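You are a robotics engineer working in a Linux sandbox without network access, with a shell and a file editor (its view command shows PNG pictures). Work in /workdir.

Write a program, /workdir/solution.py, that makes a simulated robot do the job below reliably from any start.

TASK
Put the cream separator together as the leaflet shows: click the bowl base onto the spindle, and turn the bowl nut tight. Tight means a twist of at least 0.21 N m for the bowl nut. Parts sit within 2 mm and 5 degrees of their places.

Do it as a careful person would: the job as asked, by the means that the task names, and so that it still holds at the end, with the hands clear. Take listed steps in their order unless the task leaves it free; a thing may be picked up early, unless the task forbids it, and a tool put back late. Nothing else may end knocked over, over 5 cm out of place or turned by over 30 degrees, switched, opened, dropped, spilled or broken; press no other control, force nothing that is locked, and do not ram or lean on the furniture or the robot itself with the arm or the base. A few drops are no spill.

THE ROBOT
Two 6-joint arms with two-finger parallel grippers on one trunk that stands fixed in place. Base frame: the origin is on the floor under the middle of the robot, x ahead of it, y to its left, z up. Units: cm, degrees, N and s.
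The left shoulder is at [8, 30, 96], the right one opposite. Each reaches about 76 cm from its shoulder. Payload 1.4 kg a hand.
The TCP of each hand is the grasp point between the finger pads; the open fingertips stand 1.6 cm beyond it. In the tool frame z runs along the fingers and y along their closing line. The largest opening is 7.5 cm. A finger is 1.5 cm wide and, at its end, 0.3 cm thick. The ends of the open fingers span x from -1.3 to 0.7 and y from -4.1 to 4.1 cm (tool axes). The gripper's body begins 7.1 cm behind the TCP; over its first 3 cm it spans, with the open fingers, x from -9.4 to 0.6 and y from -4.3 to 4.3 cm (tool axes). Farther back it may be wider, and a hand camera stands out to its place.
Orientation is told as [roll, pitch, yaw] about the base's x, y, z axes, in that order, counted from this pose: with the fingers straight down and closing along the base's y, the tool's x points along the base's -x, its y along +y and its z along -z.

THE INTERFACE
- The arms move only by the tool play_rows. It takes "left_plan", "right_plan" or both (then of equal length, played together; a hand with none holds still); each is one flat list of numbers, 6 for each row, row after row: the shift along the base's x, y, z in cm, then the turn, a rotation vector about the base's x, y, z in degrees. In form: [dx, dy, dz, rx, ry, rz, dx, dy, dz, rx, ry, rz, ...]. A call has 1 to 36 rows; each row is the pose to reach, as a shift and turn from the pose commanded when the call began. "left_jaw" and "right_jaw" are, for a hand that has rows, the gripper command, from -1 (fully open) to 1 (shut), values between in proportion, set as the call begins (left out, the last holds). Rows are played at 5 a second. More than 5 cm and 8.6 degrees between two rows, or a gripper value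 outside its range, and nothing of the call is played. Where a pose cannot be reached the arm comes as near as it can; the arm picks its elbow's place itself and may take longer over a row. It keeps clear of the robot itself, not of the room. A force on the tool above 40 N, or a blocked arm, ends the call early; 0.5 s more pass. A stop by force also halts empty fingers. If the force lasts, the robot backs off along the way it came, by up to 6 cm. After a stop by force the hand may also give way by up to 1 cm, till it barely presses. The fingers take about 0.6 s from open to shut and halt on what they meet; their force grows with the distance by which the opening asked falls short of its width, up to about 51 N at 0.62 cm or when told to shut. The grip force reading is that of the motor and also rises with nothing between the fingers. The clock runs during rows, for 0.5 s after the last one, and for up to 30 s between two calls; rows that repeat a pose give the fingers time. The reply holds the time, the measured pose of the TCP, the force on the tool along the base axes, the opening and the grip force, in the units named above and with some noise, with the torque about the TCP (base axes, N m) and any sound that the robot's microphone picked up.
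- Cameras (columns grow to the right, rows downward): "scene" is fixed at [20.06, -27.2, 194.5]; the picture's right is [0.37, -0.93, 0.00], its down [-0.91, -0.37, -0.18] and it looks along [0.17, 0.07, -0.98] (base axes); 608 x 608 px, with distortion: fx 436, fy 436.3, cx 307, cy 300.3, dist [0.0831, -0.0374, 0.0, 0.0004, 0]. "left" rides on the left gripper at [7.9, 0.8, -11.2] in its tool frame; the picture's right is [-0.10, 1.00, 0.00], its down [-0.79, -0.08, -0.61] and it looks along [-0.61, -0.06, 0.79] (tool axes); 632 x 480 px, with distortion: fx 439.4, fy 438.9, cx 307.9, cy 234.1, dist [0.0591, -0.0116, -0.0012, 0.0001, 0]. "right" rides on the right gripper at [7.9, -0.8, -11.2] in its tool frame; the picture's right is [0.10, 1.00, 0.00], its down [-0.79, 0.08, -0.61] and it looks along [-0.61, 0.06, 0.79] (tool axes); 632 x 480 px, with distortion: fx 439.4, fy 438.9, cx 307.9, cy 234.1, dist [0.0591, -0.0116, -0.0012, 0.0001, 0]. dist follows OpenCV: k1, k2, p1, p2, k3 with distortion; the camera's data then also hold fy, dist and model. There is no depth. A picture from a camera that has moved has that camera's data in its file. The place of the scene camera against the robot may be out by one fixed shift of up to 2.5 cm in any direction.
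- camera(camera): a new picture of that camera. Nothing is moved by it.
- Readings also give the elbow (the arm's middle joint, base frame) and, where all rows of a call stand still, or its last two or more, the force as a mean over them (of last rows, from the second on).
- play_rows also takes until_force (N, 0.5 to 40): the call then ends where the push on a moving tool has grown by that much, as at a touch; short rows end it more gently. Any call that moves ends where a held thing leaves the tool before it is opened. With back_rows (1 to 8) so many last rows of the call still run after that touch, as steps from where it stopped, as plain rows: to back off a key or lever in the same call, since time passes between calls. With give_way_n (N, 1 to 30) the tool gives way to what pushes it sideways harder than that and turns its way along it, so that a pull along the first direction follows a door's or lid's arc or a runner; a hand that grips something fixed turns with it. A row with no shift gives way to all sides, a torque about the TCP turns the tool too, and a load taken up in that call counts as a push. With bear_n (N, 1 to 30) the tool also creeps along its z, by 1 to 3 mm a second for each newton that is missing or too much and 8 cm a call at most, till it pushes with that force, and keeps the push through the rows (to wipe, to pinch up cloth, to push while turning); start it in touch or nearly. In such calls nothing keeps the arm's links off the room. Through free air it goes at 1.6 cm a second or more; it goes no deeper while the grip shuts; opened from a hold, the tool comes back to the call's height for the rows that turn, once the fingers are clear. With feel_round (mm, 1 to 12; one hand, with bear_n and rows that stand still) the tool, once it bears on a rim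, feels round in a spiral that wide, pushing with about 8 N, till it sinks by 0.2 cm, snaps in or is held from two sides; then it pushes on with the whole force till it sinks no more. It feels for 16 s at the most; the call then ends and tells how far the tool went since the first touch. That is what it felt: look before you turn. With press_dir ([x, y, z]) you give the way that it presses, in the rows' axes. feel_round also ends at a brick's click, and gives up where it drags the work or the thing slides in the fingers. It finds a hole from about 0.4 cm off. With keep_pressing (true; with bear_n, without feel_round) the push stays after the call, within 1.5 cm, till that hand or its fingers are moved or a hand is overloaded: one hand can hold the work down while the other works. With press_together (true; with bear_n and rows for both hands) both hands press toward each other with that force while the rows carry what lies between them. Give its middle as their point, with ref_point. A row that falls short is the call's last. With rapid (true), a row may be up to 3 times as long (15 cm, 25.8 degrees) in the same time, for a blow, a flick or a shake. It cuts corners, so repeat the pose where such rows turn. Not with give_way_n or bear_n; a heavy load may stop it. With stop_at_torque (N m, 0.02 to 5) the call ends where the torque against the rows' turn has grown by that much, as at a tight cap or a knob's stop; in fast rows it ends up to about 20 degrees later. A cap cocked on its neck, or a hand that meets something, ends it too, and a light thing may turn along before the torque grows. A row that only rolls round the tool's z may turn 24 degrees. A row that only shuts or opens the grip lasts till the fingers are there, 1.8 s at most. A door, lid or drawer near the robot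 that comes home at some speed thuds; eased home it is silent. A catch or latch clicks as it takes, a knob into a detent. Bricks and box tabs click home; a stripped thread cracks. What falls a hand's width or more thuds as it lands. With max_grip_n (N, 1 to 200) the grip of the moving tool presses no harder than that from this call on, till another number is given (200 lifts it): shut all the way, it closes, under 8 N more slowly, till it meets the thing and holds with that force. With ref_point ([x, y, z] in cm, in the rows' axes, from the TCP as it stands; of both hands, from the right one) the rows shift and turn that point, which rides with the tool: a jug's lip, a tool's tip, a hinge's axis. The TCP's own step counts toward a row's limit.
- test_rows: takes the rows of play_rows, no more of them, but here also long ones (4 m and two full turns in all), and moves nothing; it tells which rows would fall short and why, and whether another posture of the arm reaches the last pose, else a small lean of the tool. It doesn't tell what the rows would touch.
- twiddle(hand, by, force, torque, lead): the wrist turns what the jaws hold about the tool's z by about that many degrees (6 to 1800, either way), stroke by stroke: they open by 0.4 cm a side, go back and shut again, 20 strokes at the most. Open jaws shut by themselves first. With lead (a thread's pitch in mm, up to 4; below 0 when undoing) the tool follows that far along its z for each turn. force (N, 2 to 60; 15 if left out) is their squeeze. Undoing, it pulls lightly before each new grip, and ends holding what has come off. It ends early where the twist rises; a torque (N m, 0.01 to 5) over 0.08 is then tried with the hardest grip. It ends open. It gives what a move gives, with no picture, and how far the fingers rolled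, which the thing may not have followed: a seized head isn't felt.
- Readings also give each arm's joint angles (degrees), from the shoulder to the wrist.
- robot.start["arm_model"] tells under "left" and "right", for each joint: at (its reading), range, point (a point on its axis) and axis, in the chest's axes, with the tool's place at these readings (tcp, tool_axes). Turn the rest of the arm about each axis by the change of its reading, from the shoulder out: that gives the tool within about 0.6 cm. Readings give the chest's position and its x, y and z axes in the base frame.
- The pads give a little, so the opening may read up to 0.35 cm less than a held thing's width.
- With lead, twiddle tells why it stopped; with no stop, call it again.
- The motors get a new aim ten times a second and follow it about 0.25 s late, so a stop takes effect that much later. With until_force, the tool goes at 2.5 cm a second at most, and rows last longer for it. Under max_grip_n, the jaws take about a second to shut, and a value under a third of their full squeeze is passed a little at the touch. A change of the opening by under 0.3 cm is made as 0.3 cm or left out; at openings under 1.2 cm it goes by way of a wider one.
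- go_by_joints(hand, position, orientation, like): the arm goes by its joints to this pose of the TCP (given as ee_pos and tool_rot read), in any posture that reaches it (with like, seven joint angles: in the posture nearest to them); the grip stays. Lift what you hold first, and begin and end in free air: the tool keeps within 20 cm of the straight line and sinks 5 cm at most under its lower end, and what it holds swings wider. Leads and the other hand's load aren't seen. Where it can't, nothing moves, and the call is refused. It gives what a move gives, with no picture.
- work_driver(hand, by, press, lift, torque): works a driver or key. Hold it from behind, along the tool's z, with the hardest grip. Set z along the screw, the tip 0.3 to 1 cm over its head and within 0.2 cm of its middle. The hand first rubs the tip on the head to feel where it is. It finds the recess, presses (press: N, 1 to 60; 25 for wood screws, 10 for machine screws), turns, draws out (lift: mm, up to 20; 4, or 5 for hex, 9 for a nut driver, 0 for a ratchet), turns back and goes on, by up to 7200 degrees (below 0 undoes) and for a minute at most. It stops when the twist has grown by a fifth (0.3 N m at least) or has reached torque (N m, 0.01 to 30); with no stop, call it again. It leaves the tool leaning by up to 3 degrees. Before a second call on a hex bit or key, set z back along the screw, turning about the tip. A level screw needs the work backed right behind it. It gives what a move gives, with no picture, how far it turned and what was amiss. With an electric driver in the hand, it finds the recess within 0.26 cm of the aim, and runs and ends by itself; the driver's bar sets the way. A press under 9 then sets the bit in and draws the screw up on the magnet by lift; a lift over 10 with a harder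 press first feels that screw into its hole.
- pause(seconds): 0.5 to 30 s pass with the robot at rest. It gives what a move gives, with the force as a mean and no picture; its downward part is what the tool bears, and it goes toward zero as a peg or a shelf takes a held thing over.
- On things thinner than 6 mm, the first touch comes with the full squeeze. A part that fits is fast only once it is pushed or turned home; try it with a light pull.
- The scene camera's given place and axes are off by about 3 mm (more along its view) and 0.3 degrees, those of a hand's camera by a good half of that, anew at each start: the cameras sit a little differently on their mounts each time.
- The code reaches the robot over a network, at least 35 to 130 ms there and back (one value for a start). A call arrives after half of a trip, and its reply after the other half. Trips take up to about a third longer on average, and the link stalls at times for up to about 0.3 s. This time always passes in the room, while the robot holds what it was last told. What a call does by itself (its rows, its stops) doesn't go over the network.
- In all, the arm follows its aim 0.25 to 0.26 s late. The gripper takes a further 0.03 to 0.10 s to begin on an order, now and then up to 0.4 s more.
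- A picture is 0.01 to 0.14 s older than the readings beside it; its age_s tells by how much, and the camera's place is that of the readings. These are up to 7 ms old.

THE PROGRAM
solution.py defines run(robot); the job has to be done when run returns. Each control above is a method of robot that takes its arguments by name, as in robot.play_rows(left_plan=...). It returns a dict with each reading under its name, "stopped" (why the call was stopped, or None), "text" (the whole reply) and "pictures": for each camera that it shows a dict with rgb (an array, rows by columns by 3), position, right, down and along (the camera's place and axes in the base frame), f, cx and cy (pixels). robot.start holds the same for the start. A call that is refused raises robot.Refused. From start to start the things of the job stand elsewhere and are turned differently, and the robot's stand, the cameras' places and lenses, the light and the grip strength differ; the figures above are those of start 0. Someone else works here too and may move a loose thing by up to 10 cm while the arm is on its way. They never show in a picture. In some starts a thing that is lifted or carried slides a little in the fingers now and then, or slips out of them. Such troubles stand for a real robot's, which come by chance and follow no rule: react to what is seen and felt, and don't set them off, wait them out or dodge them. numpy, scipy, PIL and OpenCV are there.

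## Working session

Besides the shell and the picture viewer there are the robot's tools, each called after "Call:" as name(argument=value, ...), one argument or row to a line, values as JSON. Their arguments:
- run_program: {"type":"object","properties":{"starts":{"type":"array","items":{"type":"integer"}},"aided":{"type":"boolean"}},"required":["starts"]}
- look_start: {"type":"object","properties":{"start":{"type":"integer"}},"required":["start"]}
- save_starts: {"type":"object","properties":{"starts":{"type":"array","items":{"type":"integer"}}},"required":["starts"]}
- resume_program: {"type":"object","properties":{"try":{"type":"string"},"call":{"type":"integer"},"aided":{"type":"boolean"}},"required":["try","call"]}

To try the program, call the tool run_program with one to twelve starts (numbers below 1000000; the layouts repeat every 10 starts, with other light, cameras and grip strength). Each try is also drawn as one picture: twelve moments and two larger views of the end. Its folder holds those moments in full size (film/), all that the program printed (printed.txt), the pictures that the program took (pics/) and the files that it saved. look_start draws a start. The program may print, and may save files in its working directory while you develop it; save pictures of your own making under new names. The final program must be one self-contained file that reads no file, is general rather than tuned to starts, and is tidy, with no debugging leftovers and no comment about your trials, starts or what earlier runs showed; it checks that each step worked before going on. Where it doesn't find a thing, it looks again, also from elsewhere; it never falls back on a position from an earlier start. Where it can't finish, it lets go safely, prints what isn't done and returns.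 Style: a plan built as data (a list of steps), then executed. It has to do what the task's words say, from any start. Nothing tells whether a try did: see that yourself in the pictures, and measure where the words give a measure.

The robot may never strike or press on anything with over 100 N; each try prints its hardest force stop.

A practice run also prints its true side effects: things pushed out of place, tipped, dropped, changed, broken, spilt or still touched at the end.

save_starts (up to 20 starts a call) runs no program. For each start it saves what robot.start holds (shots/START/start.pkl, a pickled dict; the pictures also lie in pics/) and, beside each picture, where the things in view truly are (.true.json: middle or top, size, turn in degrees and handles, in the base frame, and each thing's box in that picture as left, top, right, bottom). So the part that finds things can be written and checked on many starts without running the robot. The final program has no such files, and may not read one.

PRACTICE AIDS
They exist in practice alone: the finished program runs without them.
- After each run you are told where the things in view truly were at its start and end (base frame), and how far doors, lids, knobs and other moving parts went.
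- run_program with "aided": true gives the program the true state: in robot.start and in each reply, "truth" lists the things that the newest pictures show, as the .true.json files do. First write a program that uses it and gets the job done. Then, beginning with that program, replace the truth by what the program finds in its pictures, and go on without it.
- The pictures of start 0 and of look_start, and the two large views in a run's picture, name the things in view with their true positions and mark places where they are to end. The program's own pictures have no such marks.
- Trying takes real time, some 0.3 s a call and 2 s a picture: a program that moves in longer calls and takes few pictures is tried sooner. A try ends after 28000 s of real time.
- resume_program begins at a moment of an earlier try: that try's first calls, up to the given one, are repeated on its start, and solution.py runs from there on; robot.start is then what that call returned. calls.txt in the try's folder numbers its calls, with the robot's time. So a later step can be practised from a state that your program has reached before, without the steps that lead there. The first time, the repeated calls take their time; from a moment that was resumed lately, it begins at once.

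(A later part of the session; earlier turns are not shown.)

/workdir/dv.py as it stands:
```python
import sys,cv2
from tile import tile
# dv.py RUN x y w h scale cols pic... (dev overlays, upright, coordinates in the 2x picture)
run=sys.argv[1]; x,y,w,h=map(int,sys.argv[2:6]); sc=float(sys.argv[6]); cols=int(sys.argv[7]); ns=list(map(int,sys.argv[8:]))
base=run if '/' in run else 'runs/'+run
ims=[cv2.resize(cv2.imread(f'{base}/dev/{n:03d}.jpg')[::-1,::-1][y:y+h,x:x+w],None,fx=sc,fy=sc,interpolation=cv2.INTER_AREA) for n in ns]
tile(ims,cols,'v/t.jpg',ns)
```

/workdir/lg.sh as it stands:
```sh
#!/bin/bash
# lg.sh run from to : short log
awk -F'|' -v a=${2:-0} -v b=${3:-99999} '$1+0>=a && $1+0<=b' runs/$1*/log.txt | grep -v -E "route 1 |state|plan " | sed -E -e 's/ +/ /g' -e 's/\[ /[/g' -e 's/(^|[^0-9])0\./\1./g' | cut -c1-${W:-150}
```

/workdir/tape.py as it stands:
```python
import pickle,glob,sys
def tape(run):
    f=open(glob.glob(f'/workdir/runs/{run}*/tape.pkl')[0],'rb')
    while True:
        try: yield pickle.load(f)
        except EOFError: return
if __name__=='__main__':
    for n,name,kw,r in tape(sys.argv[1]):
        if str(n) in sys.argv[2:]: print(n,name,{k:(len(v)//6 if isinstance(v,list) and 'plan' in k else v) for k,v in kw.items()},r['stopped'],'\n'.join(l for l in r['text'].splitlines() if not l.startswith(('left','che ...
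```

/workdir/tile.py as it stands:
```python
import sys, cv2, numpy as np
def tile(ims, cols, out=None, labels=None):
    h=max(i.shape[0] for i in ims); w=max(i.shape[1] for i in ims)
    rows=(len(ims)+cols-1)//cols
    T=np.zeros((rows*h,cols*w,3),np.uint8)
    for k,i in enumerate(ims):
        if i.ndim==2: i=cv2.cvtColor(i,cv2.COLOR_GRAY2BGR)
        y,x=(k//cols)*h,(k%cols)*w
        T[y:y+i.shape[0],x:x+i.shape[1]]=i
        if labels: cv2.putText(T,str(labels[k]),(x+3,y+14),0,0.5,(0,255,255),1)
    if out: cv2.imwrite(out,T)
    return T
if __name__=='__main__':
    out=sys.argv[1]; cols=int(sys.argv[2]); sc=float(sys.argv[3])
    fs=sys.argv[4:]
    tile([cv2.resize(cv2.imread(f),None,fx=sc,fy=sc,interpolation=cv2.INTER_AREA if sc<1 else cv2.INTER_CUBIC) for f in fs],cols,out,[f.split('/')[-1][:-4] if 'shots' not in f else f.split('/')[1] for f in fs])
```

```bash
cd /workdir; for s in 71 72 75 76 78 79; do echo -n "$s: "; grep -E "stroke" runs/025_start$s/log.txt | sed -E -e 's/ +/ /g' -e 's/(^|[^0-9])0\./\1./g' | awk '$4<0.06 {printf "%s%s(%s,%d,%s) ", substr($8,1,1), $9, $10, $11, $13}'; echo; done; python3 - <<'E'
import sys; sys.path.insert(0,'.')
from tape import tape
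for c,name,kw,r in tape('025_start74'):
    if c in (463,464): print(c,name,{k:v for k,v in kw.items() if 'plan' not in k}, len(kw.get('right_plan',[]))//6); print(r['text'][:900])
E
```

```text
71: F.24(3.04,30,-.27) F.09(3.04,30,-.19) T.38(3.1,30,-.21) F.3(3.1,34,-.15) T.46(3.06,31,-.19) 
72: F.11(3.08,33,-.29) T.1(3.02,34,-.26) F-.0(.0,0,-.76) F.07(3.0,31,-.22) T-.24(3.05,34,-.27) 
75: T.33(3.06,29,-.23) 
76: F.04(3.02,29,-.19) F.3(3.04,30,-.29) T.38(3.04,27,-.25) F.28(3.04,28,-.23) T.41(3.04,27,-.27) 
78: F.09(3.07,34,-.26) F.29(3.02,30,-.21) T.09(3.02,28,-.19) T.35(3.02,30,-.19) 
79: F.19(3.01,33,-.09) F.19(3.1,35,-.23) F.25(3.1,32,-.16) F.33(3.1,32,-.18) F.04(3.04,34,-.15) T-.1(3.01,33,-.12) F.24(3.1,37,-.11) F.19(3.1,32,-.03) F.29(3.1,32,-.07) F.21(3.1,33,-.09) F.29(3.1,33,-.06) T.41(3.01,30,-.13) F.15(3.07,33,-.25) F.18(3.07,32,-.16) F.17(3.1,32,-.18) F.16(3.07,32,-.24) F.18(3.07,32,-.19) F.12(3.01,33,-.17) F.02(3.07,32,-.15) T.45(3.07,31,-.23) 
463 play_rows {'max_grip_n': 38, 'right_jaw': 1.0} 1
time_s: 1126.4
left_ee_pos: [14.64, 54.67, 104.52]
left_tool_rot: [0.1, -11.0, 71.1]
left_ft_force: [-1.1, -1.1, -0.4]
left_mean force: [0.08, 0.15, -0.17]
left_torque: [0.04, 0.02, 0.0]
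left_gripper_width: 5.84
left_gripper_force: 0.0
left_joint angles: [-70.7, -1.1, 0.0, 89.8, 80.3, 90.2, 0.4]
left_elbow: [6.53, 31.39, 122.38]
right_ee_pos: [58.32, -13.59, 92.65]
right_tool_rot: [-1.9, -38.9, 73.7]
right_ft_force: [-4.4, -0.5, 0.2]
right_mean force: [-3.39, -0.25, -0.25]
right_torque: [-0.1, -0.21, 0.02]
right_gripper_width: 3.04
right_gripper_force: 30.0
right_joint angles: [11.2, 52.6, 0.0, 43.9, 61.2, 57.2, -55.3]
right_elbow: [28.49, -25.5, 112.01]
right joints allow a turn about the tool's z of: [30.0, -60.0]
chest position: [0.0, 0.01, 96.01]
chest axes: [[1.0, 0.0, 0.0], [0.0, 1.0, 0.0], [0.0, 0.0, 1.0]]
464 play_rows {'stop_at_torque': 0.25} 20
time_s: 1131.5
left_ee_pos: [14.64, 54.67, 104.52]
left_tool_rot: [0.1, -11.0, 71.1]
left_ft_force: [-0.6, -0.5, 0.3]
left_torque: [0.01, -0.02, 0.02]
left_gripper_width: 5.84
left_gripper_force: 0.0
left_joint angles: [-70.7, -1.1, 0.0, 89.8, 80.3, 90.2, 0.4]
left_elbow: [6.53, 31.39, 122.38]
right_ee_pos: [57.87, -11.87, 93.11]
right_tool_rot: [2.6, -42.2, -40.5]
right_ft_force: [-1.4, -1.8, -1.1]
right_torque: [-0.1, 0.09, -0.01]
right_gripper_width: 3.04
right_gripper_force: 30.0
right_joint angles: [26.6, 52.3, 0.0, 44.4, 61.1, 127.0, 58.6]
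right_elbow: [26.5, -19.69, 112.1]
right joints allow a turn about the tool's z of: [50.0, -30.0]
chest position: [0.0, 0.01, 96.01]
chest axes: [[1.0, 0.0, 0.0], [0.0, 1.0, 0.0], [0.0, 0.0, 1.0]]
```

```bash
cd /workdir; grep -E "^(439|456|473)\|" runs/025_start74/log.txt | cut -c1-120; python3 - <<'E'
import sys; sys.path.insert(0,'.')
from tape import tape
import cv2, numpy as np
ims=[]
for c,name,kw,r in tape('025_start74'):
    if name=='camera' and c in (422,439,473,501): 
        im=r['pictures']['right']['rgb'][::-1,::-1,::-1]
        ims.append(cv2.resize(np.ascontiguousarray(im[150:330,210:430]),None,fx=2.2,fy=2.2,interpolation=cv2.INTER_CUBIC))
cv2.imwrite('v/t.jpg',np.vstack([np.hstack(ims[:2]),np.hstack(ims[2:])]))
E
```

```text
439|p107   look right jump [-0.    0.04 -0.01  0.02  0.01  0.04] nut79 crea73 base91 stop84 hold80 guar98 cham72 hood83
439|p107   nut -0.01
439|p107    TRUTH nut est [ 0.01 -0.   91.33]
439|p107    state 439
456|p108   look right jump [-0.02  0.11 -0.01  0.03  0.03  0.11] crea66 seal73 base72 guar92 skim17 cham74 unit50 hood64
456|p108   nut 0.0
456|p108    TRUTH nut est [-0.   -0.01 91.34]
456|p108    state 456
473|p109   look right jump [ 0.04 -0.1   0.03  0.08  0.03 -0.09] nut71 crea74 base87 stop76 hold72 guar100 cham67 hood75
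473|p109   nut 0.0
473|p109    TRUTH nut est [ 0.   -0.01 91.34]
473|p109    state 473
```

View /workdir/v/t.jpg

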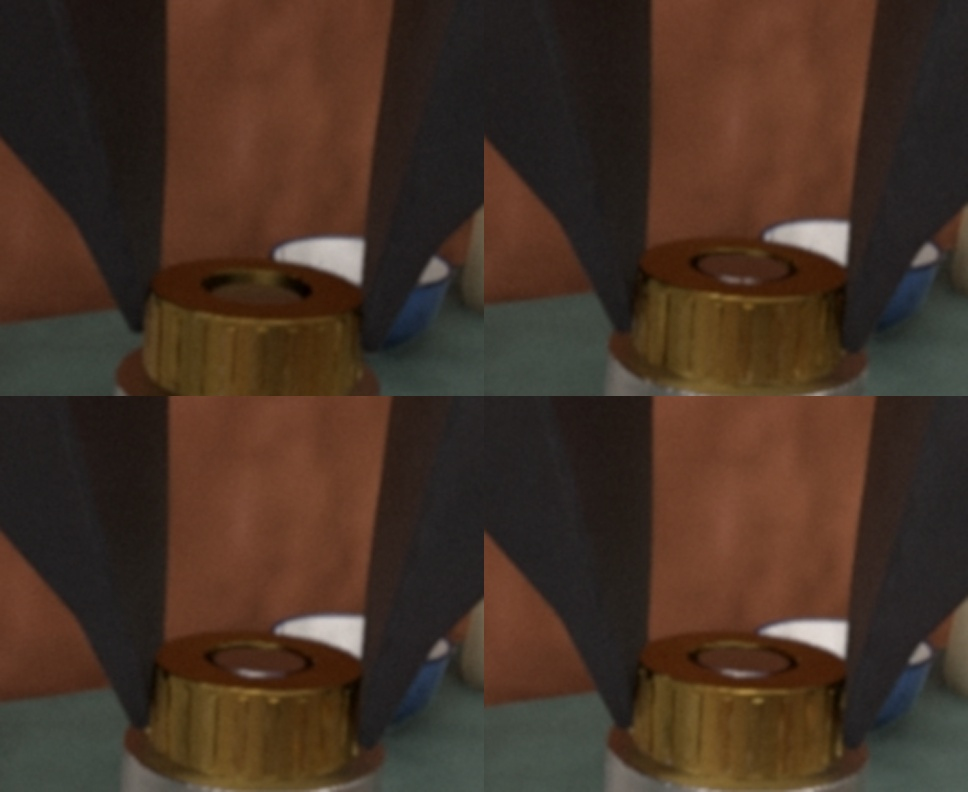

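```bash
cd /workdir; for s in 70 71 72 73 75 76 78; do echo "== $s"; grep -E "TROUBLE|STOPPED|SHORT" runs/025_start$s/log.txt | cut -c1-110; done; echo; n=$(grep -m1 STOPPED runs/025_start73/log.txt | cut -d'|' -f1); W=150 ./lg.sh 025_start73 $((n-22)) $((n+6)) | grep -v "TRUTH" | head -50
```

```text
== 70
106|p33 TROUBLE the milk distributor is not where it was 
635|p162    STOPPED stopped in row 17 (right hand): the arm was blocked; the commanded pose is now the measure
638|p163    STOPPED stopped in row 17 (right hand): the arm was blocked; the commanded pose is now the measure
642|p165 TROUBLE the tank stopper does not sit in its place 
649|p166 TROUBLE the tank stopper is not where it was 
== 71
265|p75 TROUBLE the cone disc is not where it was 
272|p78 TROUBLE the cone disc is not where it was 
281|p82 TROUBLE the cone disc is not where it was 
747|p183    STOPPED stopped in row 19 (right hand): the arm was blocked; the commanded pose is now the measure
749|p184    SHORT ["right hand out of reach, approached as far as the arm can: row 1 (row 1: the arm can't tak
750|p184 TROUBLE a pose was out of reach 
== 72
491|p115    STOPPED stopped in row 20 (right hand): the torque grew by the amount asked; the commanded pose is
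496|p116    STOPPED stopped in row 16 (right hand): the held thing left the tool; the commanded pose is now th
505|p117    STOPPED stopped in row 19 (right hand): the torque grew by the amount asked; the commanded pose is
560|p126 TROUBLE the hand does not come to rest over its place 
661|p141 TROUBLE the hand does not come to rest over its place 
727|p151 TROUBLE the hand does not come to rest over its place 
1087|p230    STOPPED stopped in row 19 (right hand): the arm was blocked; the commanded pose is now the measur
== 73
98|p29    STOPPED stopped in row 2 (right hand): the force on the tool passed its limit at 40 N (the readings 
98|p29 TROUBLE stopped in row 2 (right hand): the force on the tool passed its limit at 40 N (the readings are
254|p70 TROUBLE there is no free way for the arm 
288|p79 TROUBLE the cone disc is not where it was 
325|p95 TROUBLE the cone disc is not to be seen standing on the table 
337|p99 TROUBLE the cone disc is not where it was 
== 75
307|p88 TROUBLE the bowl hood is not where it was 
466|p114    STOPPED stopped in row 19 (right hand): the torque grew by the amount asked; the commanded pose is
741|p180    STOPPED stopped in row 20 (right hand): the arm was blocked; the commanded pose is now the measure
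== 76
218|p66 TROUBLE there is no free way for the arm 
219|p66 TROUBLE there is no free way for the arm 
305|p89 TROUBLE the cone disc does not sit in its place 
650|p164 TROUBLE the cream spout does not sit in its place 
825|p208    STOPPED stopped in row 18 (right hand): the arm was blocked; the commanded pose is now the measure
== 78
215|p63 TROUBLE the peg is not where it was 
527|p126    STOPPED stopped in row 18 (right hand): the torque grew by the amount asked; the commanded pose is
671|p165 TROUBLE the milk float is not where it was 
787|p196    STOPPED stopped in row 17 (right hand): the arm was blocked; the commanded pose is now the measure
790|p197    STOPPED stopped in row 17 (right hand): the arm was blocked; the commanded pose is now the measure

77|p25 look right jump [-.02 .03 .02 .03 -.02 . ] base81 tank75 skim79 unit67
77|p25 load .87 moved [-.01 . -.01 -.02 .38 .03] tilt .76 opening .35
77|p25 brink [.01 -.02 -.01]
77|p25 trim [.01 -.02 -.01] err [.05 -.12 .49 -.78 -.04 -.04]
79|p26 look right jump [-.01 .02 -. . -. . ] base80 tank72 skim77 unit70
79|p26 load .86 moved [. . -. . . .01] tilt .38 opening .35
79|p26 lowered [.07 -.02 1.33] .38 [.4, .4, .0]
82|p27 look right jump [-.01 -.02 -.05 -.02 .03 -.03] seal47 base73 tank70 skim55 unit61
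82|p27 left [-.03 .02 .49] .6 [.02 .09 .47 -.31 -.67 . ]
86|p27 route 3 .04
88|p27 settle [.08 -.13 .04] err [.2 .02 -.04 .18 .13 -.11] bias [-.21 -.15 .26 -.27 .01 .15]
89|p28 look right jump [. .04 .05 .02 -.05 .11] seal47 crea76 base81 skim68 unit52
89|p28 aim 0 .13
90|p28 settle [.09 -.06 . ] err [.12 -.13 .2 -.05 .08 -.06] bias [-.21 -.15 .26 -.27 .01 .15]
91|p28 settle [-.11 . -.02] err [. .11 -.11 -.17 .09 -.13] bias [-.11 -.25 .42 -.31 .08 .1 ]
92|p28 settle [.07 -.12 .09] err [.25 .06 .06 -.02 .43 .24] bias [-.11 -.19 .35 -.42 .13 .02]
93|p28 settle [.1 -.05 .06] err [.01 -.01 .03 .21 -.19 .03] bias [-.01 -.16 .38 -.42 .3 .11]
94|p28 settle [.01 .1 .1 ] err [-.13 .1 -.06 .19 -.14 -.1 ] bias [-. -.17 .39 -.35 .23 .13]
95|p29 look right jump [.02 -.06 . -. -.01 -.05] seal51 crea78 base83 skim73 unit57
95|p29 aim 1 .06
98|p29 STOPPED stopped in row 2 (right hand): the force on the tool passed its limit at 40 N (the readings are from after the stop); the commanded pos
98|p29 []
98|p29 TROUBLE stopped in row 2 (right hand): the force on the tool passed its limit at 40 N (the readings are from after the stop); the commanded pos
103|p29 settle [-.6 -.23 -1.13] err [.06 -.56 -.77 -.43 -.04 -.25] bias [-. -.17 .39 -.35 .23 .13]
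104|p29 settle [-.14 -.05 -.1 ] err [.09 .05 -.09 -.33 .25 -.15] bias [.04 -.61 -.23 -.7 .2 -.07]
```

```bash
cd /workdir; python3 - <<'E'
import sys; sys.path.insert(0,'.')
from tape import tape
import numpy as np
for c,name,kw,r in tape('025_start73'):
    if 95<=c<=101 and name!='camera': print(c,name,{k:v for k,v in kw.items() if 'plan' not in k}, np.round(np.array(kw.get('right_plan',[])).reshape(-1,6)[:3],1).tolist(), len(kw.get('right_plan',[]))//6, r.get('right_ee_pos'),r.get('right_ft_force'),r.get('right_gripper_width'))
E
W=130 ./lg.sh 025_start73 104 122 | grep -E "left|TROUBLE|squeezed"; echo; W=140 ./lg.sh 025_start73 225 300 | grep -v "TRUTH\|settle\|aim\|trim" | head -60
```

```text
96 play_rows {} [[0.1, -0.3, -0.4, 0.0, -0.0, 0.1], [0.1, -0.3, -0.9, 0.0, -0.0, 0.1], [0.1, -0.3, -1.3, 0.0, -0.0, 0.1]] 6 [58.51, -13.29, 84.92] [0.6, -0.7, 2.2] 5.58
97 play_rows {} [[-1.0, -0.3, -1.4, -0.9, 2.8, -0.0], [-2.1, -0.7, -2.8, -1.8, 5.7, -0.1], [-3.2, -1.0, -4.1, -2.7, 8.5, -0.1]] 19 [58.61, -13.43, 84.22] [0.1, 1.0, 1.5] 5.58
98 play_rows {} [[0.4, 0.1, 2.0, 0.4, -1.3, 0.0], [0.4, 0.1, 2.5, 0.4, -1.4, 0.0], [0.4, 0.1, 2.9, 0.4, -1.4, 0.0]] 6 [59.24, -13.28, 85.44] [0.6, -0.4, 1.0] 5.58
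99 play_rows {'max_grip_n': 200, 'right_jaw': -0.7546666666666666} [[0.0, 0.0, 0.0, 0.0, 0.0, 0.0], [0.0, 0.0, 0.0, 0.0, 0.0, 0.0]] 2 [59.12, -13.34, 85.33] [-0.3, -0.1, 0.3] 6.55
100 play_rows {} [[0.1, -0.0, 1.3, 0.2, -0.8, -0.3], [0.1, -0.0, 1.8, 0.2, -0.8, -0.3], [0.1, -0.0, 2.3, 0.2, -0.7, -0.3]] 11 [58.38, -13.59, 88.93] [-0.4, -0.7, -0.9] 6.55
101 play_rows {'max_grip_n': 200, 'right_jaw': -0.4933333333333332} [[0.0, 0.0, 0.0, 0.0, 0.0, 0.0], [0.0, 0.0, 0.0, 0.0, 0.0, 0.0]] 2 [58.32, -13.59, 89.02] [0.3, -0.1, -1.7] 5.58
112|p32 left [.03 -.06 .11] .85 [.03 -.07 .1 -.07 -.01 . ]

226|p62 look right jump [. .04 .04 .06 . .1 ] disc87 dist86 crea84 base78 tank87 skim77
226|p62 load .79 moved [-.02 . -. -.15 -.49 .13] tilt .54 opening 4.91
229|p63 look right jump [.02 -.02 .02 -.03 .03 -.04] disc87 dist83 crea84 base69 tank72 skim74
229|p63 load .81 moved [-. .01 -.03 -.3 -.3 .25] tilt .63 opening 4.91
231|p64 look right jump [-.04 .04 .01 -.01 -. -.01] disc68 disc92 dist75 disc93 seal80 crea77 base68 tank84 skim75 unit56
231|p64 load .79 moved [-.01 .01 -.01 -.09 -.69 .07] tilt 1.26 opening 4.91
231|p64 lowered [.03 -.02 .85] 1.26 [1.0, -.3, 1.0]
234|p65 look right jump [. -.09 -.07 -.02 .08 -.07] disc87 disc81 dist74 disc89 seal65 crea77 disc90 base53 tank89 skim80 unit64
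234|p65 left [-.06 .01 -.03] .92 [-.08 .01 -.04 -.07 .34 -. ]
234|p65 LEG cone disc right 50 0 swing 20.87 2.62 to [58.86 -13.04 86.03] elbow 44.12 87.05
239|p66 look right jump [.07 -.04 -. -.01 -.09 -.05] disc86 peg28 disc79 disc89 peg23 peg41 tank74
242|p66 shut [.07 -.18 -.19] 4.88 12.8
244|p66 again .39 .67
244|p67 look right jump [-.1 .05 -.16 .21 -.06 . ] peg46 peg97 disc74 disc77 peg44 tank71
244|p67 load .93 moved [-.01 . -.02 .88 1.5 -1.1 ] tilt 2.04 opening 4.88
244|p67 route 3 .0
248|p68 look right jump [.01 .03 .05 . -.01 .03] dist82 disc90 base76
248|p68 load .95 moved [.01 . -.03 .04 .04 -.05] tilt .49 opening 4.88
250|p69 look right jump [. -.01 -.01 -.01 . .02] disc41 disc68 dist81 disc61 seal77 crea81 disc60 base72 skim71 unit55
250|p69 load .94 moved [.01 .01 . .13 -.21 -.16] tilt .27 opening 4.88
250|p69 lowered [.03 .04 .71] .27 [-.3, -.3, -.3]
253|p70 look right jump [-.03 .07 -.03 -.02 .04 .07] disc82 disc78 disc68 dist72 disc81 disc91 base89 skim66
253|p70 left [-.05 .03 -.01] .86 [-.07 .02 -. .04 -.01 -. ]
253|p70 LEG cone disc right 50 0 swing 1.17 2.62 to [58.86 -13.03 86.44] elbow 38.99 87.11
254|p70 TROUBLE there is no free way for the arm 
254|p70 LEG cone disc left 35 0 swing 2.62 -3.95 to [41.61 4.1 76.1 ] elbow 139.72 117.79
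255|p70 route 2 .1
259|p71 look left jump [-.06 .01 -.08 -.06 -.31 .01] peg60 peg76 disc77 peg43 disc82 peg92 peg50 tank75 skim52
262|p71 shut [.12 .02 -.11] 4.91 12.9
264|p72 look left jump [-.01 .01 -.02 . .02 . ] peg65 peg72 peg56 peg46 tank74 skim61
264|p72 load .83 moved [-.07 -. -.01 -.11 -.27 .08] tilt .28 opening 4.91
264|p72 route 2 .0
267|p72 again .45 .4
267|p72 nudged peg [-.19 -.5 . -. . . ] .12 .57
267|p73 look left jump [-.13 -.05 -.06 -.09 .11 -.14] floa34 top94 peg51 nut56 peg56 peg16 seal59 stan64 base30 skim68 cham35 unit25
267|p73 load .86 moved [.01 -. .04 -.16 1.36 .11] tilt 1.9 opening 4.91
269|p74 look left jump [-.01 .01 -.01 .06 .02 -.09] floa67 top80 guar95 peg61 nut65 peg57 peg35 seal88 stan82 base64 skim66 cham34 unit78
269|p74 load .79 moved [-.01 . .02 -.11 .07 .08] tilt .39 opening 4.91
271|p75 look left jump [.01 . -. .06 .02 -. ] floa60 top85 nut65 peg65 peg27 stan75 skim68 cham41 unit67
271|p75 load .78 moved [-.08 -. .01 -.1 2.32 .08] tilt 2.83 opening 4.91
271|p75 lowered [.04 -.06 .42] 2.83 [-1.2, 2.3, 4.4]
272|p75 circled [-.05 -.02 .13]
274|p76 look left jump [.02 .02 -.05 .02 .02 -. ] floa62 top87 nut62 peg46 peg24 stan86 skim64 cham38 unit76
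274|p76 load .56 moved [-.45 .01 -.39 .48 3.27 -.46] tilt 3.77 opening 4.91
274|p76 lowered [.11 .04 .66] 3.77 [-.8, 1.7, 2.2]
278|p76 nudged peg [.15 -.2 . -. -. -. ] .28 .59
278|p77 look left jump [-.03 -.02 -. .01 -. -.07] floa60 top81 guar100 disc55 peg44 nut65 disc76 peg53 dist21 disc78 peg59 seal90 stan86 bas
278|p77 load .6 moved [.34 .01 .33 -.18 5.39 .17] tilt 5.63 opening 4.91
280|p78 look left jump [-.02 -.02 -.03 -.06 -.01 -.01] floa77 top84 guar94 disc80 disc69 nut93 disc93 dist17 disc69 peg52 seal87 stan94 disc
280|p78 load .83 moved [.12 .01 -.06 -.42 10.84 .52] tilt 10.61 opening 4.91
280|p78 lowered [.07 .02 .18] 10.61 [-1.7, .8, 1.9]
282|p78 LEG cone disc right 40 0 swing -3.47 2.6 to [58.84 -13.03 86.44] elbow 108.01 69.53
283|p78 route 2 .0
288|p78 spot cone disc [41.42 3.55 76.1 ] [41.18 3.77 76.1 ] .29
288|p79 look right jump [.02 .01 -.05 -.04 -.14 -.05] top76 peg70 peg67 peg22 peg51 disc28 peg55 peg59 tank68 skim61
288|p79 TROUBLE the cone disc is not where it was 
288|p79 FIND cone disc [41.42 3.55 76.1 ] True
288|p79 route 2 .0
292|p80 look left jump [.01 .16 -.06 .16 -.03 .13] top75 peg47 peg28 peg50 skim79 unit65
292|p80 spot cone disc [41.44 3.52 76.1 ] [42.23 2.85 74. ] .42
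```

```bash
cd /workdir; python3 dv.py 025_start73 380 330 520 420 0.85 3 71 73 74 75 78 79
```

```text
(no output)
```

View /workdir/v/t.jpg

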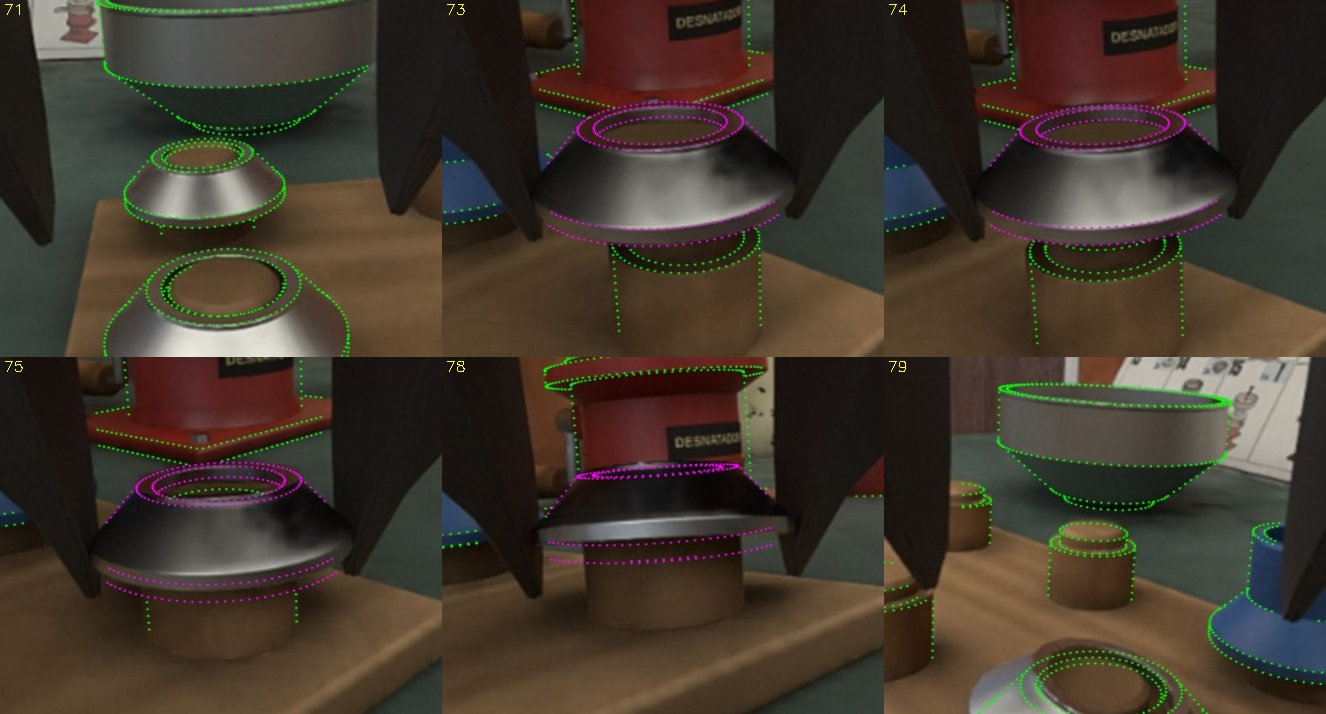

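```bash
cd /workdir; for s in 70 71 72 73 74 75 76 77 78 79; do echo -n "$s: "; grep -E "nudged|spot " runs/025_start$s/log.txt | sed -E -e 's/\|p[0-9]+//' -e 's/ +/ /g' -e 's/\[ /[/g' -e 's/(^|[^0-9])0\./\1./g' | awk '/nudged/ {n=($3=="peg"||$3=="holder")?4:5; printf "%s %s%s,%s %s>%s; ", $1, substr($(n-1),1,4), $n, $(n+1), $(NF-1), $NF} /spot/ {printf "%s SPOT %s %s; ", $1, $4, $NF}' | cut -c1-620; echo; done; W=150 ./lg.sh 025_start71 250 292 | grep -v "TRUTH\|settle\|aim\|trim" | head -36
```

```text
70: 16 tank[-.12,.13 .44>.72; 26 SPOT stopper .85; 77 cham[-.32,.03 .45>.63; 106 SPOT distributor .77; 108 SPOT distributor .71; 113 cham[.44,-.17 .4>.62; 219 peg[.09,.01 .46>.67; 250 peg[-.04,.02 .44>.66; 649 SPOT stopper 0; 

71: 5 disc[.1,-.08 .49>.86; 11 spou[-.2,-.06 .54>.69; 62 cham[.1,-.07 .52>.69; 157 disc[-.14,.01 .36>.72; 162 peg[.21,.08 .32>.57; 252 peg[.08,-.17 .36>.65; 257 peg[.15,-.11 .47>.64; 265 SPOT disc .39; 267 SPOT disc .54; 268 disc[-.03,-.08 .38>.59; 272 peg[.06,.1 .54>.79; 274 SPOT disc .55; 275 SPOT disc .52; 279 SPOT disc .41; 281 SPOT disc .36; 283 SPOT disc .57; 296 peg[-.04,.14 .21>.56; 304 spou[-.16,.02 .55>.83; 315 peg[-.11,-.13 .45>.64; 320 spou[-.1,-.08 .45>.76; 565 spou[.13,.11 .44>.69; 

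72: 36 seal[.08,-.04 .49>.98; 106 spou[-.08,-.05 .55>.78; 114 disc[.07,.06 .53>.75; 143 peg[.29,.21 .34>.55; 151 spou[.15,.11 .47>.64; 190 disc[-.13,-.02 .4>.74; 278 peg[-.11,-.41 .18>.68; 285 peg[.14,-.1 .43>.58; 295 peg[.12,.14 .51>.66; 497 spou[.05,-.05 .42>.79; 576 guar[-.17,-.05 .43>.7; 751 guar[-.36,-.1 .47>.94; 833 spou[.19,.01 0>.6; 1021 peg[.02,.08 .5>.67; 

73: 148 peg[.28,.22 .33>.58; 187 peg[-.08,.21 .14>.65; 196 disc[.07,-.02 .5>.79; 196 tank[.12,.18 .46>.65; 267 peg[-.19,-.5 .12>.57; 278 peg[.15,-.2 .28>.59; 288 SPOT disc .29; 292 SPOT disc .42; 296 spou[-.11,.07 .45>.88; 296 SPOT disc .41; 298 SPOT disc .43; 301 SPOT disc 0; 303 SPOT disc 0; 305 SPOT disc 0; 307 SPOT disc 0; 309 SPOT disc 0; 311 SPOT disc .44; 315 SPOT disc .39; 317 SPOT disc 0; 319 SPOT disc .37; 321 SPOT disc .32; 323 peg[-.03,-.06 .36>.56; 323 SPOT disc 0; 325 SPOT disc 0; 327 SPOT disc .41; 331 SPOT disc .43; 337 SPOT disc .21; 

74: 63 SPOT chamber .45; 110 spou[-.35,-.05 .49>.75; 156 disc[-.03,.11 .44>.63; 173 disc[-.14,-. .31>.75; 258 peg[-.06,-.1 .32>.59; 302 SPOT chamber .64; 307 spou[.32,.08 .44>.74; 332 floa[.15,-.03 .46>.7; 

75: 26 SPOT stopper .84; 58 seal[.11,-.24 .27>.77; 142 peg[.29,.22 .37>.56; 178 disc[-.05,-.01 .55>.9; 181 peg[-.02,.25 .33>.7; 186 peg[.04,-.01 .43>.67; 231 peg[.05,.1 .43>.7; 295 peg[.23,. .16>.6; 307 SPOT float 0; 307 SPOT hood .84; 309 SPOT hood .78; 548 SPOT spout .77; 

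76: 124 peg[.29,.23 .34>.56; 160 peg[-.04,.29 .43>.67; 187 tank[.34,-.05 .55>.8; 224 peg[-.02,-.13 .41>.74; 224 peg[.01,-.12 .44>.61; 235 peg[-.13,-.46 .28>.64; 235 peg[.19,-.35 .25>.57; 246 peg[.01,.14 .37>.58; 254 peg[-.01,.27 .24>.57; 567 spou[-.05,.01 .53>.7; 625 SPOT spout .76; 765 peg[-.,.07 .46>.65; 

77: 62 guar[.14,-.01 .44>.62; 160 spou[-.11,.02 .41>.59; 172 peg[-.01,.16 .34>.75; 177 tank[.18,.2 .4>.68; 226 tank[.12,-.18 .48>.77; 229 disc[-.18,.1 .41>.8; 232 peg[.01,-.11 .42>.59; 242 peg[.02,.24 .44>.64; 242 peg[.02,.11 .44>.6; 242 peg[.09,.21 .45>.76; 247 disc[-.04,-.05 .54>.77; 247 disc[-.14,-.39 .38>.68; 261 disc[.06,.41 .23>.85; 274 peg[-.08,-.02 .44>.62; 386 floa[.17,-.02 .53>.73; 836 peg[.11,.11 .5>.75; 

78: 104 spou[.14,.14 .24>.62; 160 disc[-.15,-.04 .25>.83; 160 peg[-.07,.2 .13>.71; 215 peg[-.1,-.02 .31>.55; 219 peg[.15,-.05 .42>.67; 238 disc[-.23,.08 .36>.76; 240 peg[.01,-.05 .44>.6; 247 peg[.02,.15 .42>.68; 247 peg[.05,.2 .49>.72; 255 peg[.03,.1 .52>.7; 320 disc[-.06,.09 .48>.78; 320 peg[.09,.07 .24>.62; 588 tank[.29,.41 .25>.75; 671 SPOT float 0; 673 SPOT float 0; 677 SPOT float .72; 731 peg[.17,.11 .47>.75; 

79: 5 disc[-.15,-.04 .47>.7; 37 tank[-.14,.01 .52>.74; 88 spou[.19,. .55>.76; 107 spou[-.23,.07 .48>.71; 203 peg[.06,-.07 .39>.57; 206 peg[.03,-.13 .37>.58; 206 peg[.09,-.13 .19>.68; 206 spou[.23,-.18 .43>.59; 211 disc[-.36,.21 .5>.85; 241 spou[-.2,.2 .42>.6; 251 peg[.15,-.09 .35>.76; 263 peg[.01,.13 .29>.56; 322 peg[-.,.09 .4>.56; 364 nut[.31,.01 0>.83; 364 hold[.29,.19 0>.85; 364 cham[.38,.28 0>.66; 549 spou[.13,.04 .36>.57; 667 SPOT tank .44; 680 peg[.4,.01 .34>.62; 715 SPOT spout .77; 

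252|p71 nudged peg [.08 -.17 . . . . ] .36 .65
252|p72 look left jump [-.12 -.05 -.04 . -.04 -.19] dist51 top85 base62 guar82 disc42 peg50 disc69 peg64 peg47 seal88 stan90 unit81 cham61 skim77
252|p72 load .79 moved [-. -. .02 .06 .03 -.05] tilt .17 opening 4.92
255|p73 look left jump [-.02 .01 -. -.03 -. .01] dist50 top85 base67 guar81 disc55 peg51 disc70 peg63 disc50 peg48 seal92 stan90 unit82 cham61 skim77
255|p73 load .79 moved [-.02 . .04 .03 -.07 -.02] tilt .08 opening 4.92
257|p73 nudged peg [.15 -.11 . -. -. -. ] .47 .64
257|p74 look left jump [.01 .01 .01 -.05 -.05 .02] top92 base91 guar83 peg63 peg65 seal75 stan74 unit80 cham64 skim80
257|p74 load .79 moved [-.05 -.01 .02 .08 -.29 -.06] tilt .44 opening 4.92
257|p74 lowered [.16 -.07 .32] .44 [-1.2, .3, 3.8]
259|p74 LEG cone disc right 40 0 swing .62 2.71 to [58.48 -13.65 86.86] elbow 112.5 76.61
260|p74 route 2 .0
265|p74 spot cone disc [43.36 .84 76.11] [57.21 -.99 76.1 ] .39
265|p75 look right jump [.07 . -.03 -.04 -.04 -.09] top82 peg62 peg50 peg35 peg66 peg55 peg67 disc36 tank72 skim68
265|p75 TROUBLE the cone disc is not where it was 
265|p75 FIND cone disc [43.36 .84 76.11] True
265|p75 route 2 .0
267|p76 look right jump [-.03 -.06 -.06 -.06 .04 -.05] top85 peg76 peg55 peg68 peg71 unit19 skim81
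267|p76 spot cone disc [43.37 .84 76.11] [43.36 .88 76.1 ] .54
268|p76 nudged cone disc [-.03 -.08 -. . . -. ] .38 .59
268|p77 look right jump [-. -.01 -. -.02 -.01 .01] top80 peg80 peg60 peg68 peg74 disc59 unit28 skim81
268|p77 LEG cone disc right 35 0 swing .46 2.72 to [58.48 -13.66 86.86] elbow 106.05 66.31
272|p77 nudged peg [.06 .1 . -. -. -. ] .54 .79
272|p78 look right jump [-.01 .06 -.04 -.03 -.04 .03] top78 peg67 peg54 peg33 peg65 peg78 peg78 disc35 tank68 skim72
272|p78 TROUBLE the cone disc is not where it was 
272|p78 FIND cone disc [43.37 .86 76.1 ] True
274|p78 again .12 .46
274|p79 look right jump [-.52 -.45 -.49 -.32 .34 -.11] top37 peg48 peg44 peg53 peg43 unit56 skim28
274|p79 spot cone disc [43.38 .86 76.1 ] [43.38 .8 76.1 ] .55
275|p79 again .23 .32
275|p79 picture not matched top10 peg38 peg42 peg12 peg17 disc51 unit19 skim15
275|p79 spot cone disc [43.38 .8 76.1 ] [42.9 .27 74. ] .52
275|p80 look right jump [. . . -. . .] top0 peg0 peg0 peg0 peg0 disc0 unit0 skim0
275|p80 LEG cone disc right 45 0 swing .51 2.71 to [58.48 -13.65 86.86] elbow 116.55 83.06
279|p80 spot cone disc [43.36 .97 76.1 ] [43.44 1.18 76.1 ] .41
279|p81 look right jump [.04 -.04 -.01 -.04 -.07 -.05] top86 peg66 peg47 peg74 peg72 peg70 peg63 disc38 peg85 tank72 skim64
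281|p81 spot cone disc [43.36 .96 76.11] [43.42 .99 76.1 ] .36
```

```bash
cd /workdir; cat hough.py; cat hs.py
```

```text
# hough.py KIND runs... : (r,z) accumulator of circular edges -> v/t.jpg
import sys,glob,os
from main import *
from tape import tape
def poses(run):
    f=open(f'runs/{run}/poses.pkl','rb')
    while True:
        try: yield pickle.load(f)
        except EOFError: return
def samples(kind,runs,far=24,most=40):
    out=[]
    for run in runs:
        P={p[0]:p for p in poses(run)}; got=0
        for n,name,kw,r in tape(run):
            if name=='camera' and n in P and kw['camera']!='scene':
                _,k,cam,_,things,arms=P[n]
                bodies=[(kd,p) for kd,p,f in things]+[(a[3],a[1]@a[4]) for a in arms if a[3]]
                mine=[b for b in bodies if b[0]==kind]
                if not mine: continue
                pose=mine[0][1]
                if length(pose[:3,3]-cam[:3,3])>far: continue
                pic=Picture(r['pictures'][kw['camera']]); pic.pose=cam
                a=[a for a in arms if a[0]==kw['camera']][0]
                for finger in carry(a[1], finger_points(a[2], FINGER_SECTIONS[:, 0], 2)):
                    for pair in zip(finger, finger[1:]): pic.cover(np.vstack(pair), 4)
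                pic.cover(carry(a[1],np.array([[FINGER_BACK, y, z] for y in (-7, 7) for z in (-6.0, -9.5)])),4)
                others=[(SHAPES[kd],p) for kd,p in bodies if p is not pose]
                if len(pic.outline(SHAPES[kind],pose,others))<150: continue
                pose,share=pic.measure(SHAPES[kind],pose,others,pose[:3,3],np.diag(np.square([.1,.1,.1,.5,.5,1])))
                if share>.55:
                    pic.layers={}; out.append((run,k,pic,pose,others,share)); got+=1
                    if got>=most: break
    return out
if __name__=='__main__':
    kind=sys.argv[1]; sh=SHAPES[kind]
    S=samples(kind,[os.path.basename(d) for a in sys.argv[2:] for d in glob.glob('runs/'+a)],most=7); print(len(S),np.mean([s[5] for s in S]))
    g=.03; R=np.arange(max(0,sh.corners[:,0].min()-.8),sh.radius+.5,g); Z=np.arange(-.4,sh.corners[:,1].max()+.5,g)
    RZ=np.stack(np.meshgrid(R,Z),-1).reshape(-1,2); acc=np.zeros(len(RZ)); cnt=np.zeros(len(RZ))
    near=sh.clearance(np.c_[RZ[:,0]*-1,0*RZ[:,0],RZ[:,1]]); use=(near<.5)
    for run,k,pic,pose,others,share in S:
        eye=within(pose,pic.eye)
        for a in np.random.rand()+np.linspace(0,2*np.pi,24,False):
            pts=turned(RZ[use],np.full(use.sum(),a)); W=carry(pose,pts)
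            px,nm=pic.across(W,pose[:3,:3]@[-np.sin(a),np.cos(a),0]); ok=pic.shows(px)
            if not ok.any(): continue
            to=(eye-pts); to/=length(to)[:,None]
            ok[ok]=~sh.hides((pts+.5*to)[ok],eye); ok[ok]=in_sight(carry(pose,pts+.5*to)[ok],pic.eye,others)
            c=np.round(px[ok]).astype(int); s=sum(sl[c[:,1],c[:,0]]*nm[ok][:,i:i+1] for i,sl in enumerate(pic.slopes))
            idx=np.flatnonzero(use)[ok]; acc[idx]+=np.tanh(np.sqrt((s**2).mean(1))/3); cnt[idx]+=1
    A=(acc/(cnt+15)).reshape(len(Z),len(R)); A=np.clip(A/A.max()*255,0,255).astype(np.uint8)
    z=max(2,int(min(1400/len(R),800/len(Z)))); im=cv2.applyColorMap(cv2.resize(A[::-1],None,fx=z,fy=z,interpolation=cv2.INTER_CUBIC),cv2.COLORMAP_TURBO)
    def xy(p): return int(((p[0]-R[0])/g+.5)*z),int((len(Z)-.5-(p[1]-Z[0])/g)*z)
    for p,q in zip(sh.corners,np.roll(sh.corners,-1,0)): cv2.line(im,xy(p),xy(q),(255,255,255),1)
    for r in np.arange(0,8,.5): cv2.putText(im,str(r),xy((r,Z[0]+.05)),0,.5,(255,255,255)); cv2.line(im,xy((r,Z[0])),xy((r,Z[0]+.15)),(255,255,255))
    for h in np.arange(0,10,.5): cv2.putText(im,str(h),xy((R[0]+.05,h)),0,.5,(255,255,255)); cv2.line(im,xy((R[0],h)),xy((R[0]+.15,h)),(255,255,255))
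    cv2.imwrite('v/h_%s.jpg'%kind.split()[0 if 'spout' in kind else -1],im)
import cv2,numpy as np,sys
ims=[cv2.imread(f'v/h_{k}.jpg') for k in sys.argv[2:]]; H=int(sys.argv[1])
ims=[cv2.resize(i,None,fx=H/i.shape[0],fy=H/i.shape[0],interpolation=cv2.INTER_AREA)[:H] for i in ims]
cv2.imwrite('v/t.jpg',np.hstack([np.pad(i,((0,H-i.shape[0]),(0,6),(0,0))) for i in ims]))
```

```bash
cd /workdir; grep -A1 -E "^(143|148)\|.*nudged peg" runs/025_start7[23]/log.txt | cut -c1-200; sed -e 's/pose=mine\[0\]\[1\]/discs=[p for kd,p in bodies if "disc" in kd]; mine=[m for m in mine if all(length(m[1][:2,3]-d[:2,3])>3 for d in discs)]\n                if not mine: continue\n                pose=min(mine,key=lambda m:length(m[1][:3,3]-cam[:3,3]))[1]/' -e 's/<150/<70/' -e 's/share>.55/share>.45/' hough.py > hough_peg.py; OMP_NUM_THREADS=1 python3 hough_peg.py peg '025_start7*'; python3 hs.py 620 peg; cp v/t.jpg v/t1.jpg; n=$(grep -A1 -E "^148\|.*nudged peg" runs/025_start73/log.txt | tail -1 | sed -E 's/.*\|p([0-9]+).*/\1/'); python3 dv.py 025_start73 0 300 1264 660 0.8 1 $n; python3 -c "
import cv2,numpy as np
a,b=cv2.imread('v/t1.jpg'),cv2.imread('v/t.jpg'); h=max(len(a),len(b)); cv2.imwrite('v/t.jpg',np.hstack([np.pad(i,((0,h-len(i)),(0,0),(0,0))) for i in (a,b)]))"
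```

```text
runs/025_start72/log.txt:143|p39   nudged peg [ 0.29  0.21  0.   -0.    0.    0.  ] 0.34 0.55
runs/025_start72/log.txt-143|p40   look right jump [-0.04  0.07 -0.05 -0.05  0.01  0.1 ] top75 tank57 disc54 peg55 disc58 disc83 disc62 disc68 peg16 unit70 skim71
--
runs/025_start73/log.txt:148|p40   nudged peg [ 0.28  0.22  0.   -0.    0.    0.  ] 0.33 0.58
runs/025_start73/log.txt-148|p41   look right jump [ 0.04 -0.05 -0.06 -0.05  0.02 -0.08] top78 disc77 peg58 disc61 disc68 disc58 disc65 tank74 skim66
51 0.5715046618954326
```

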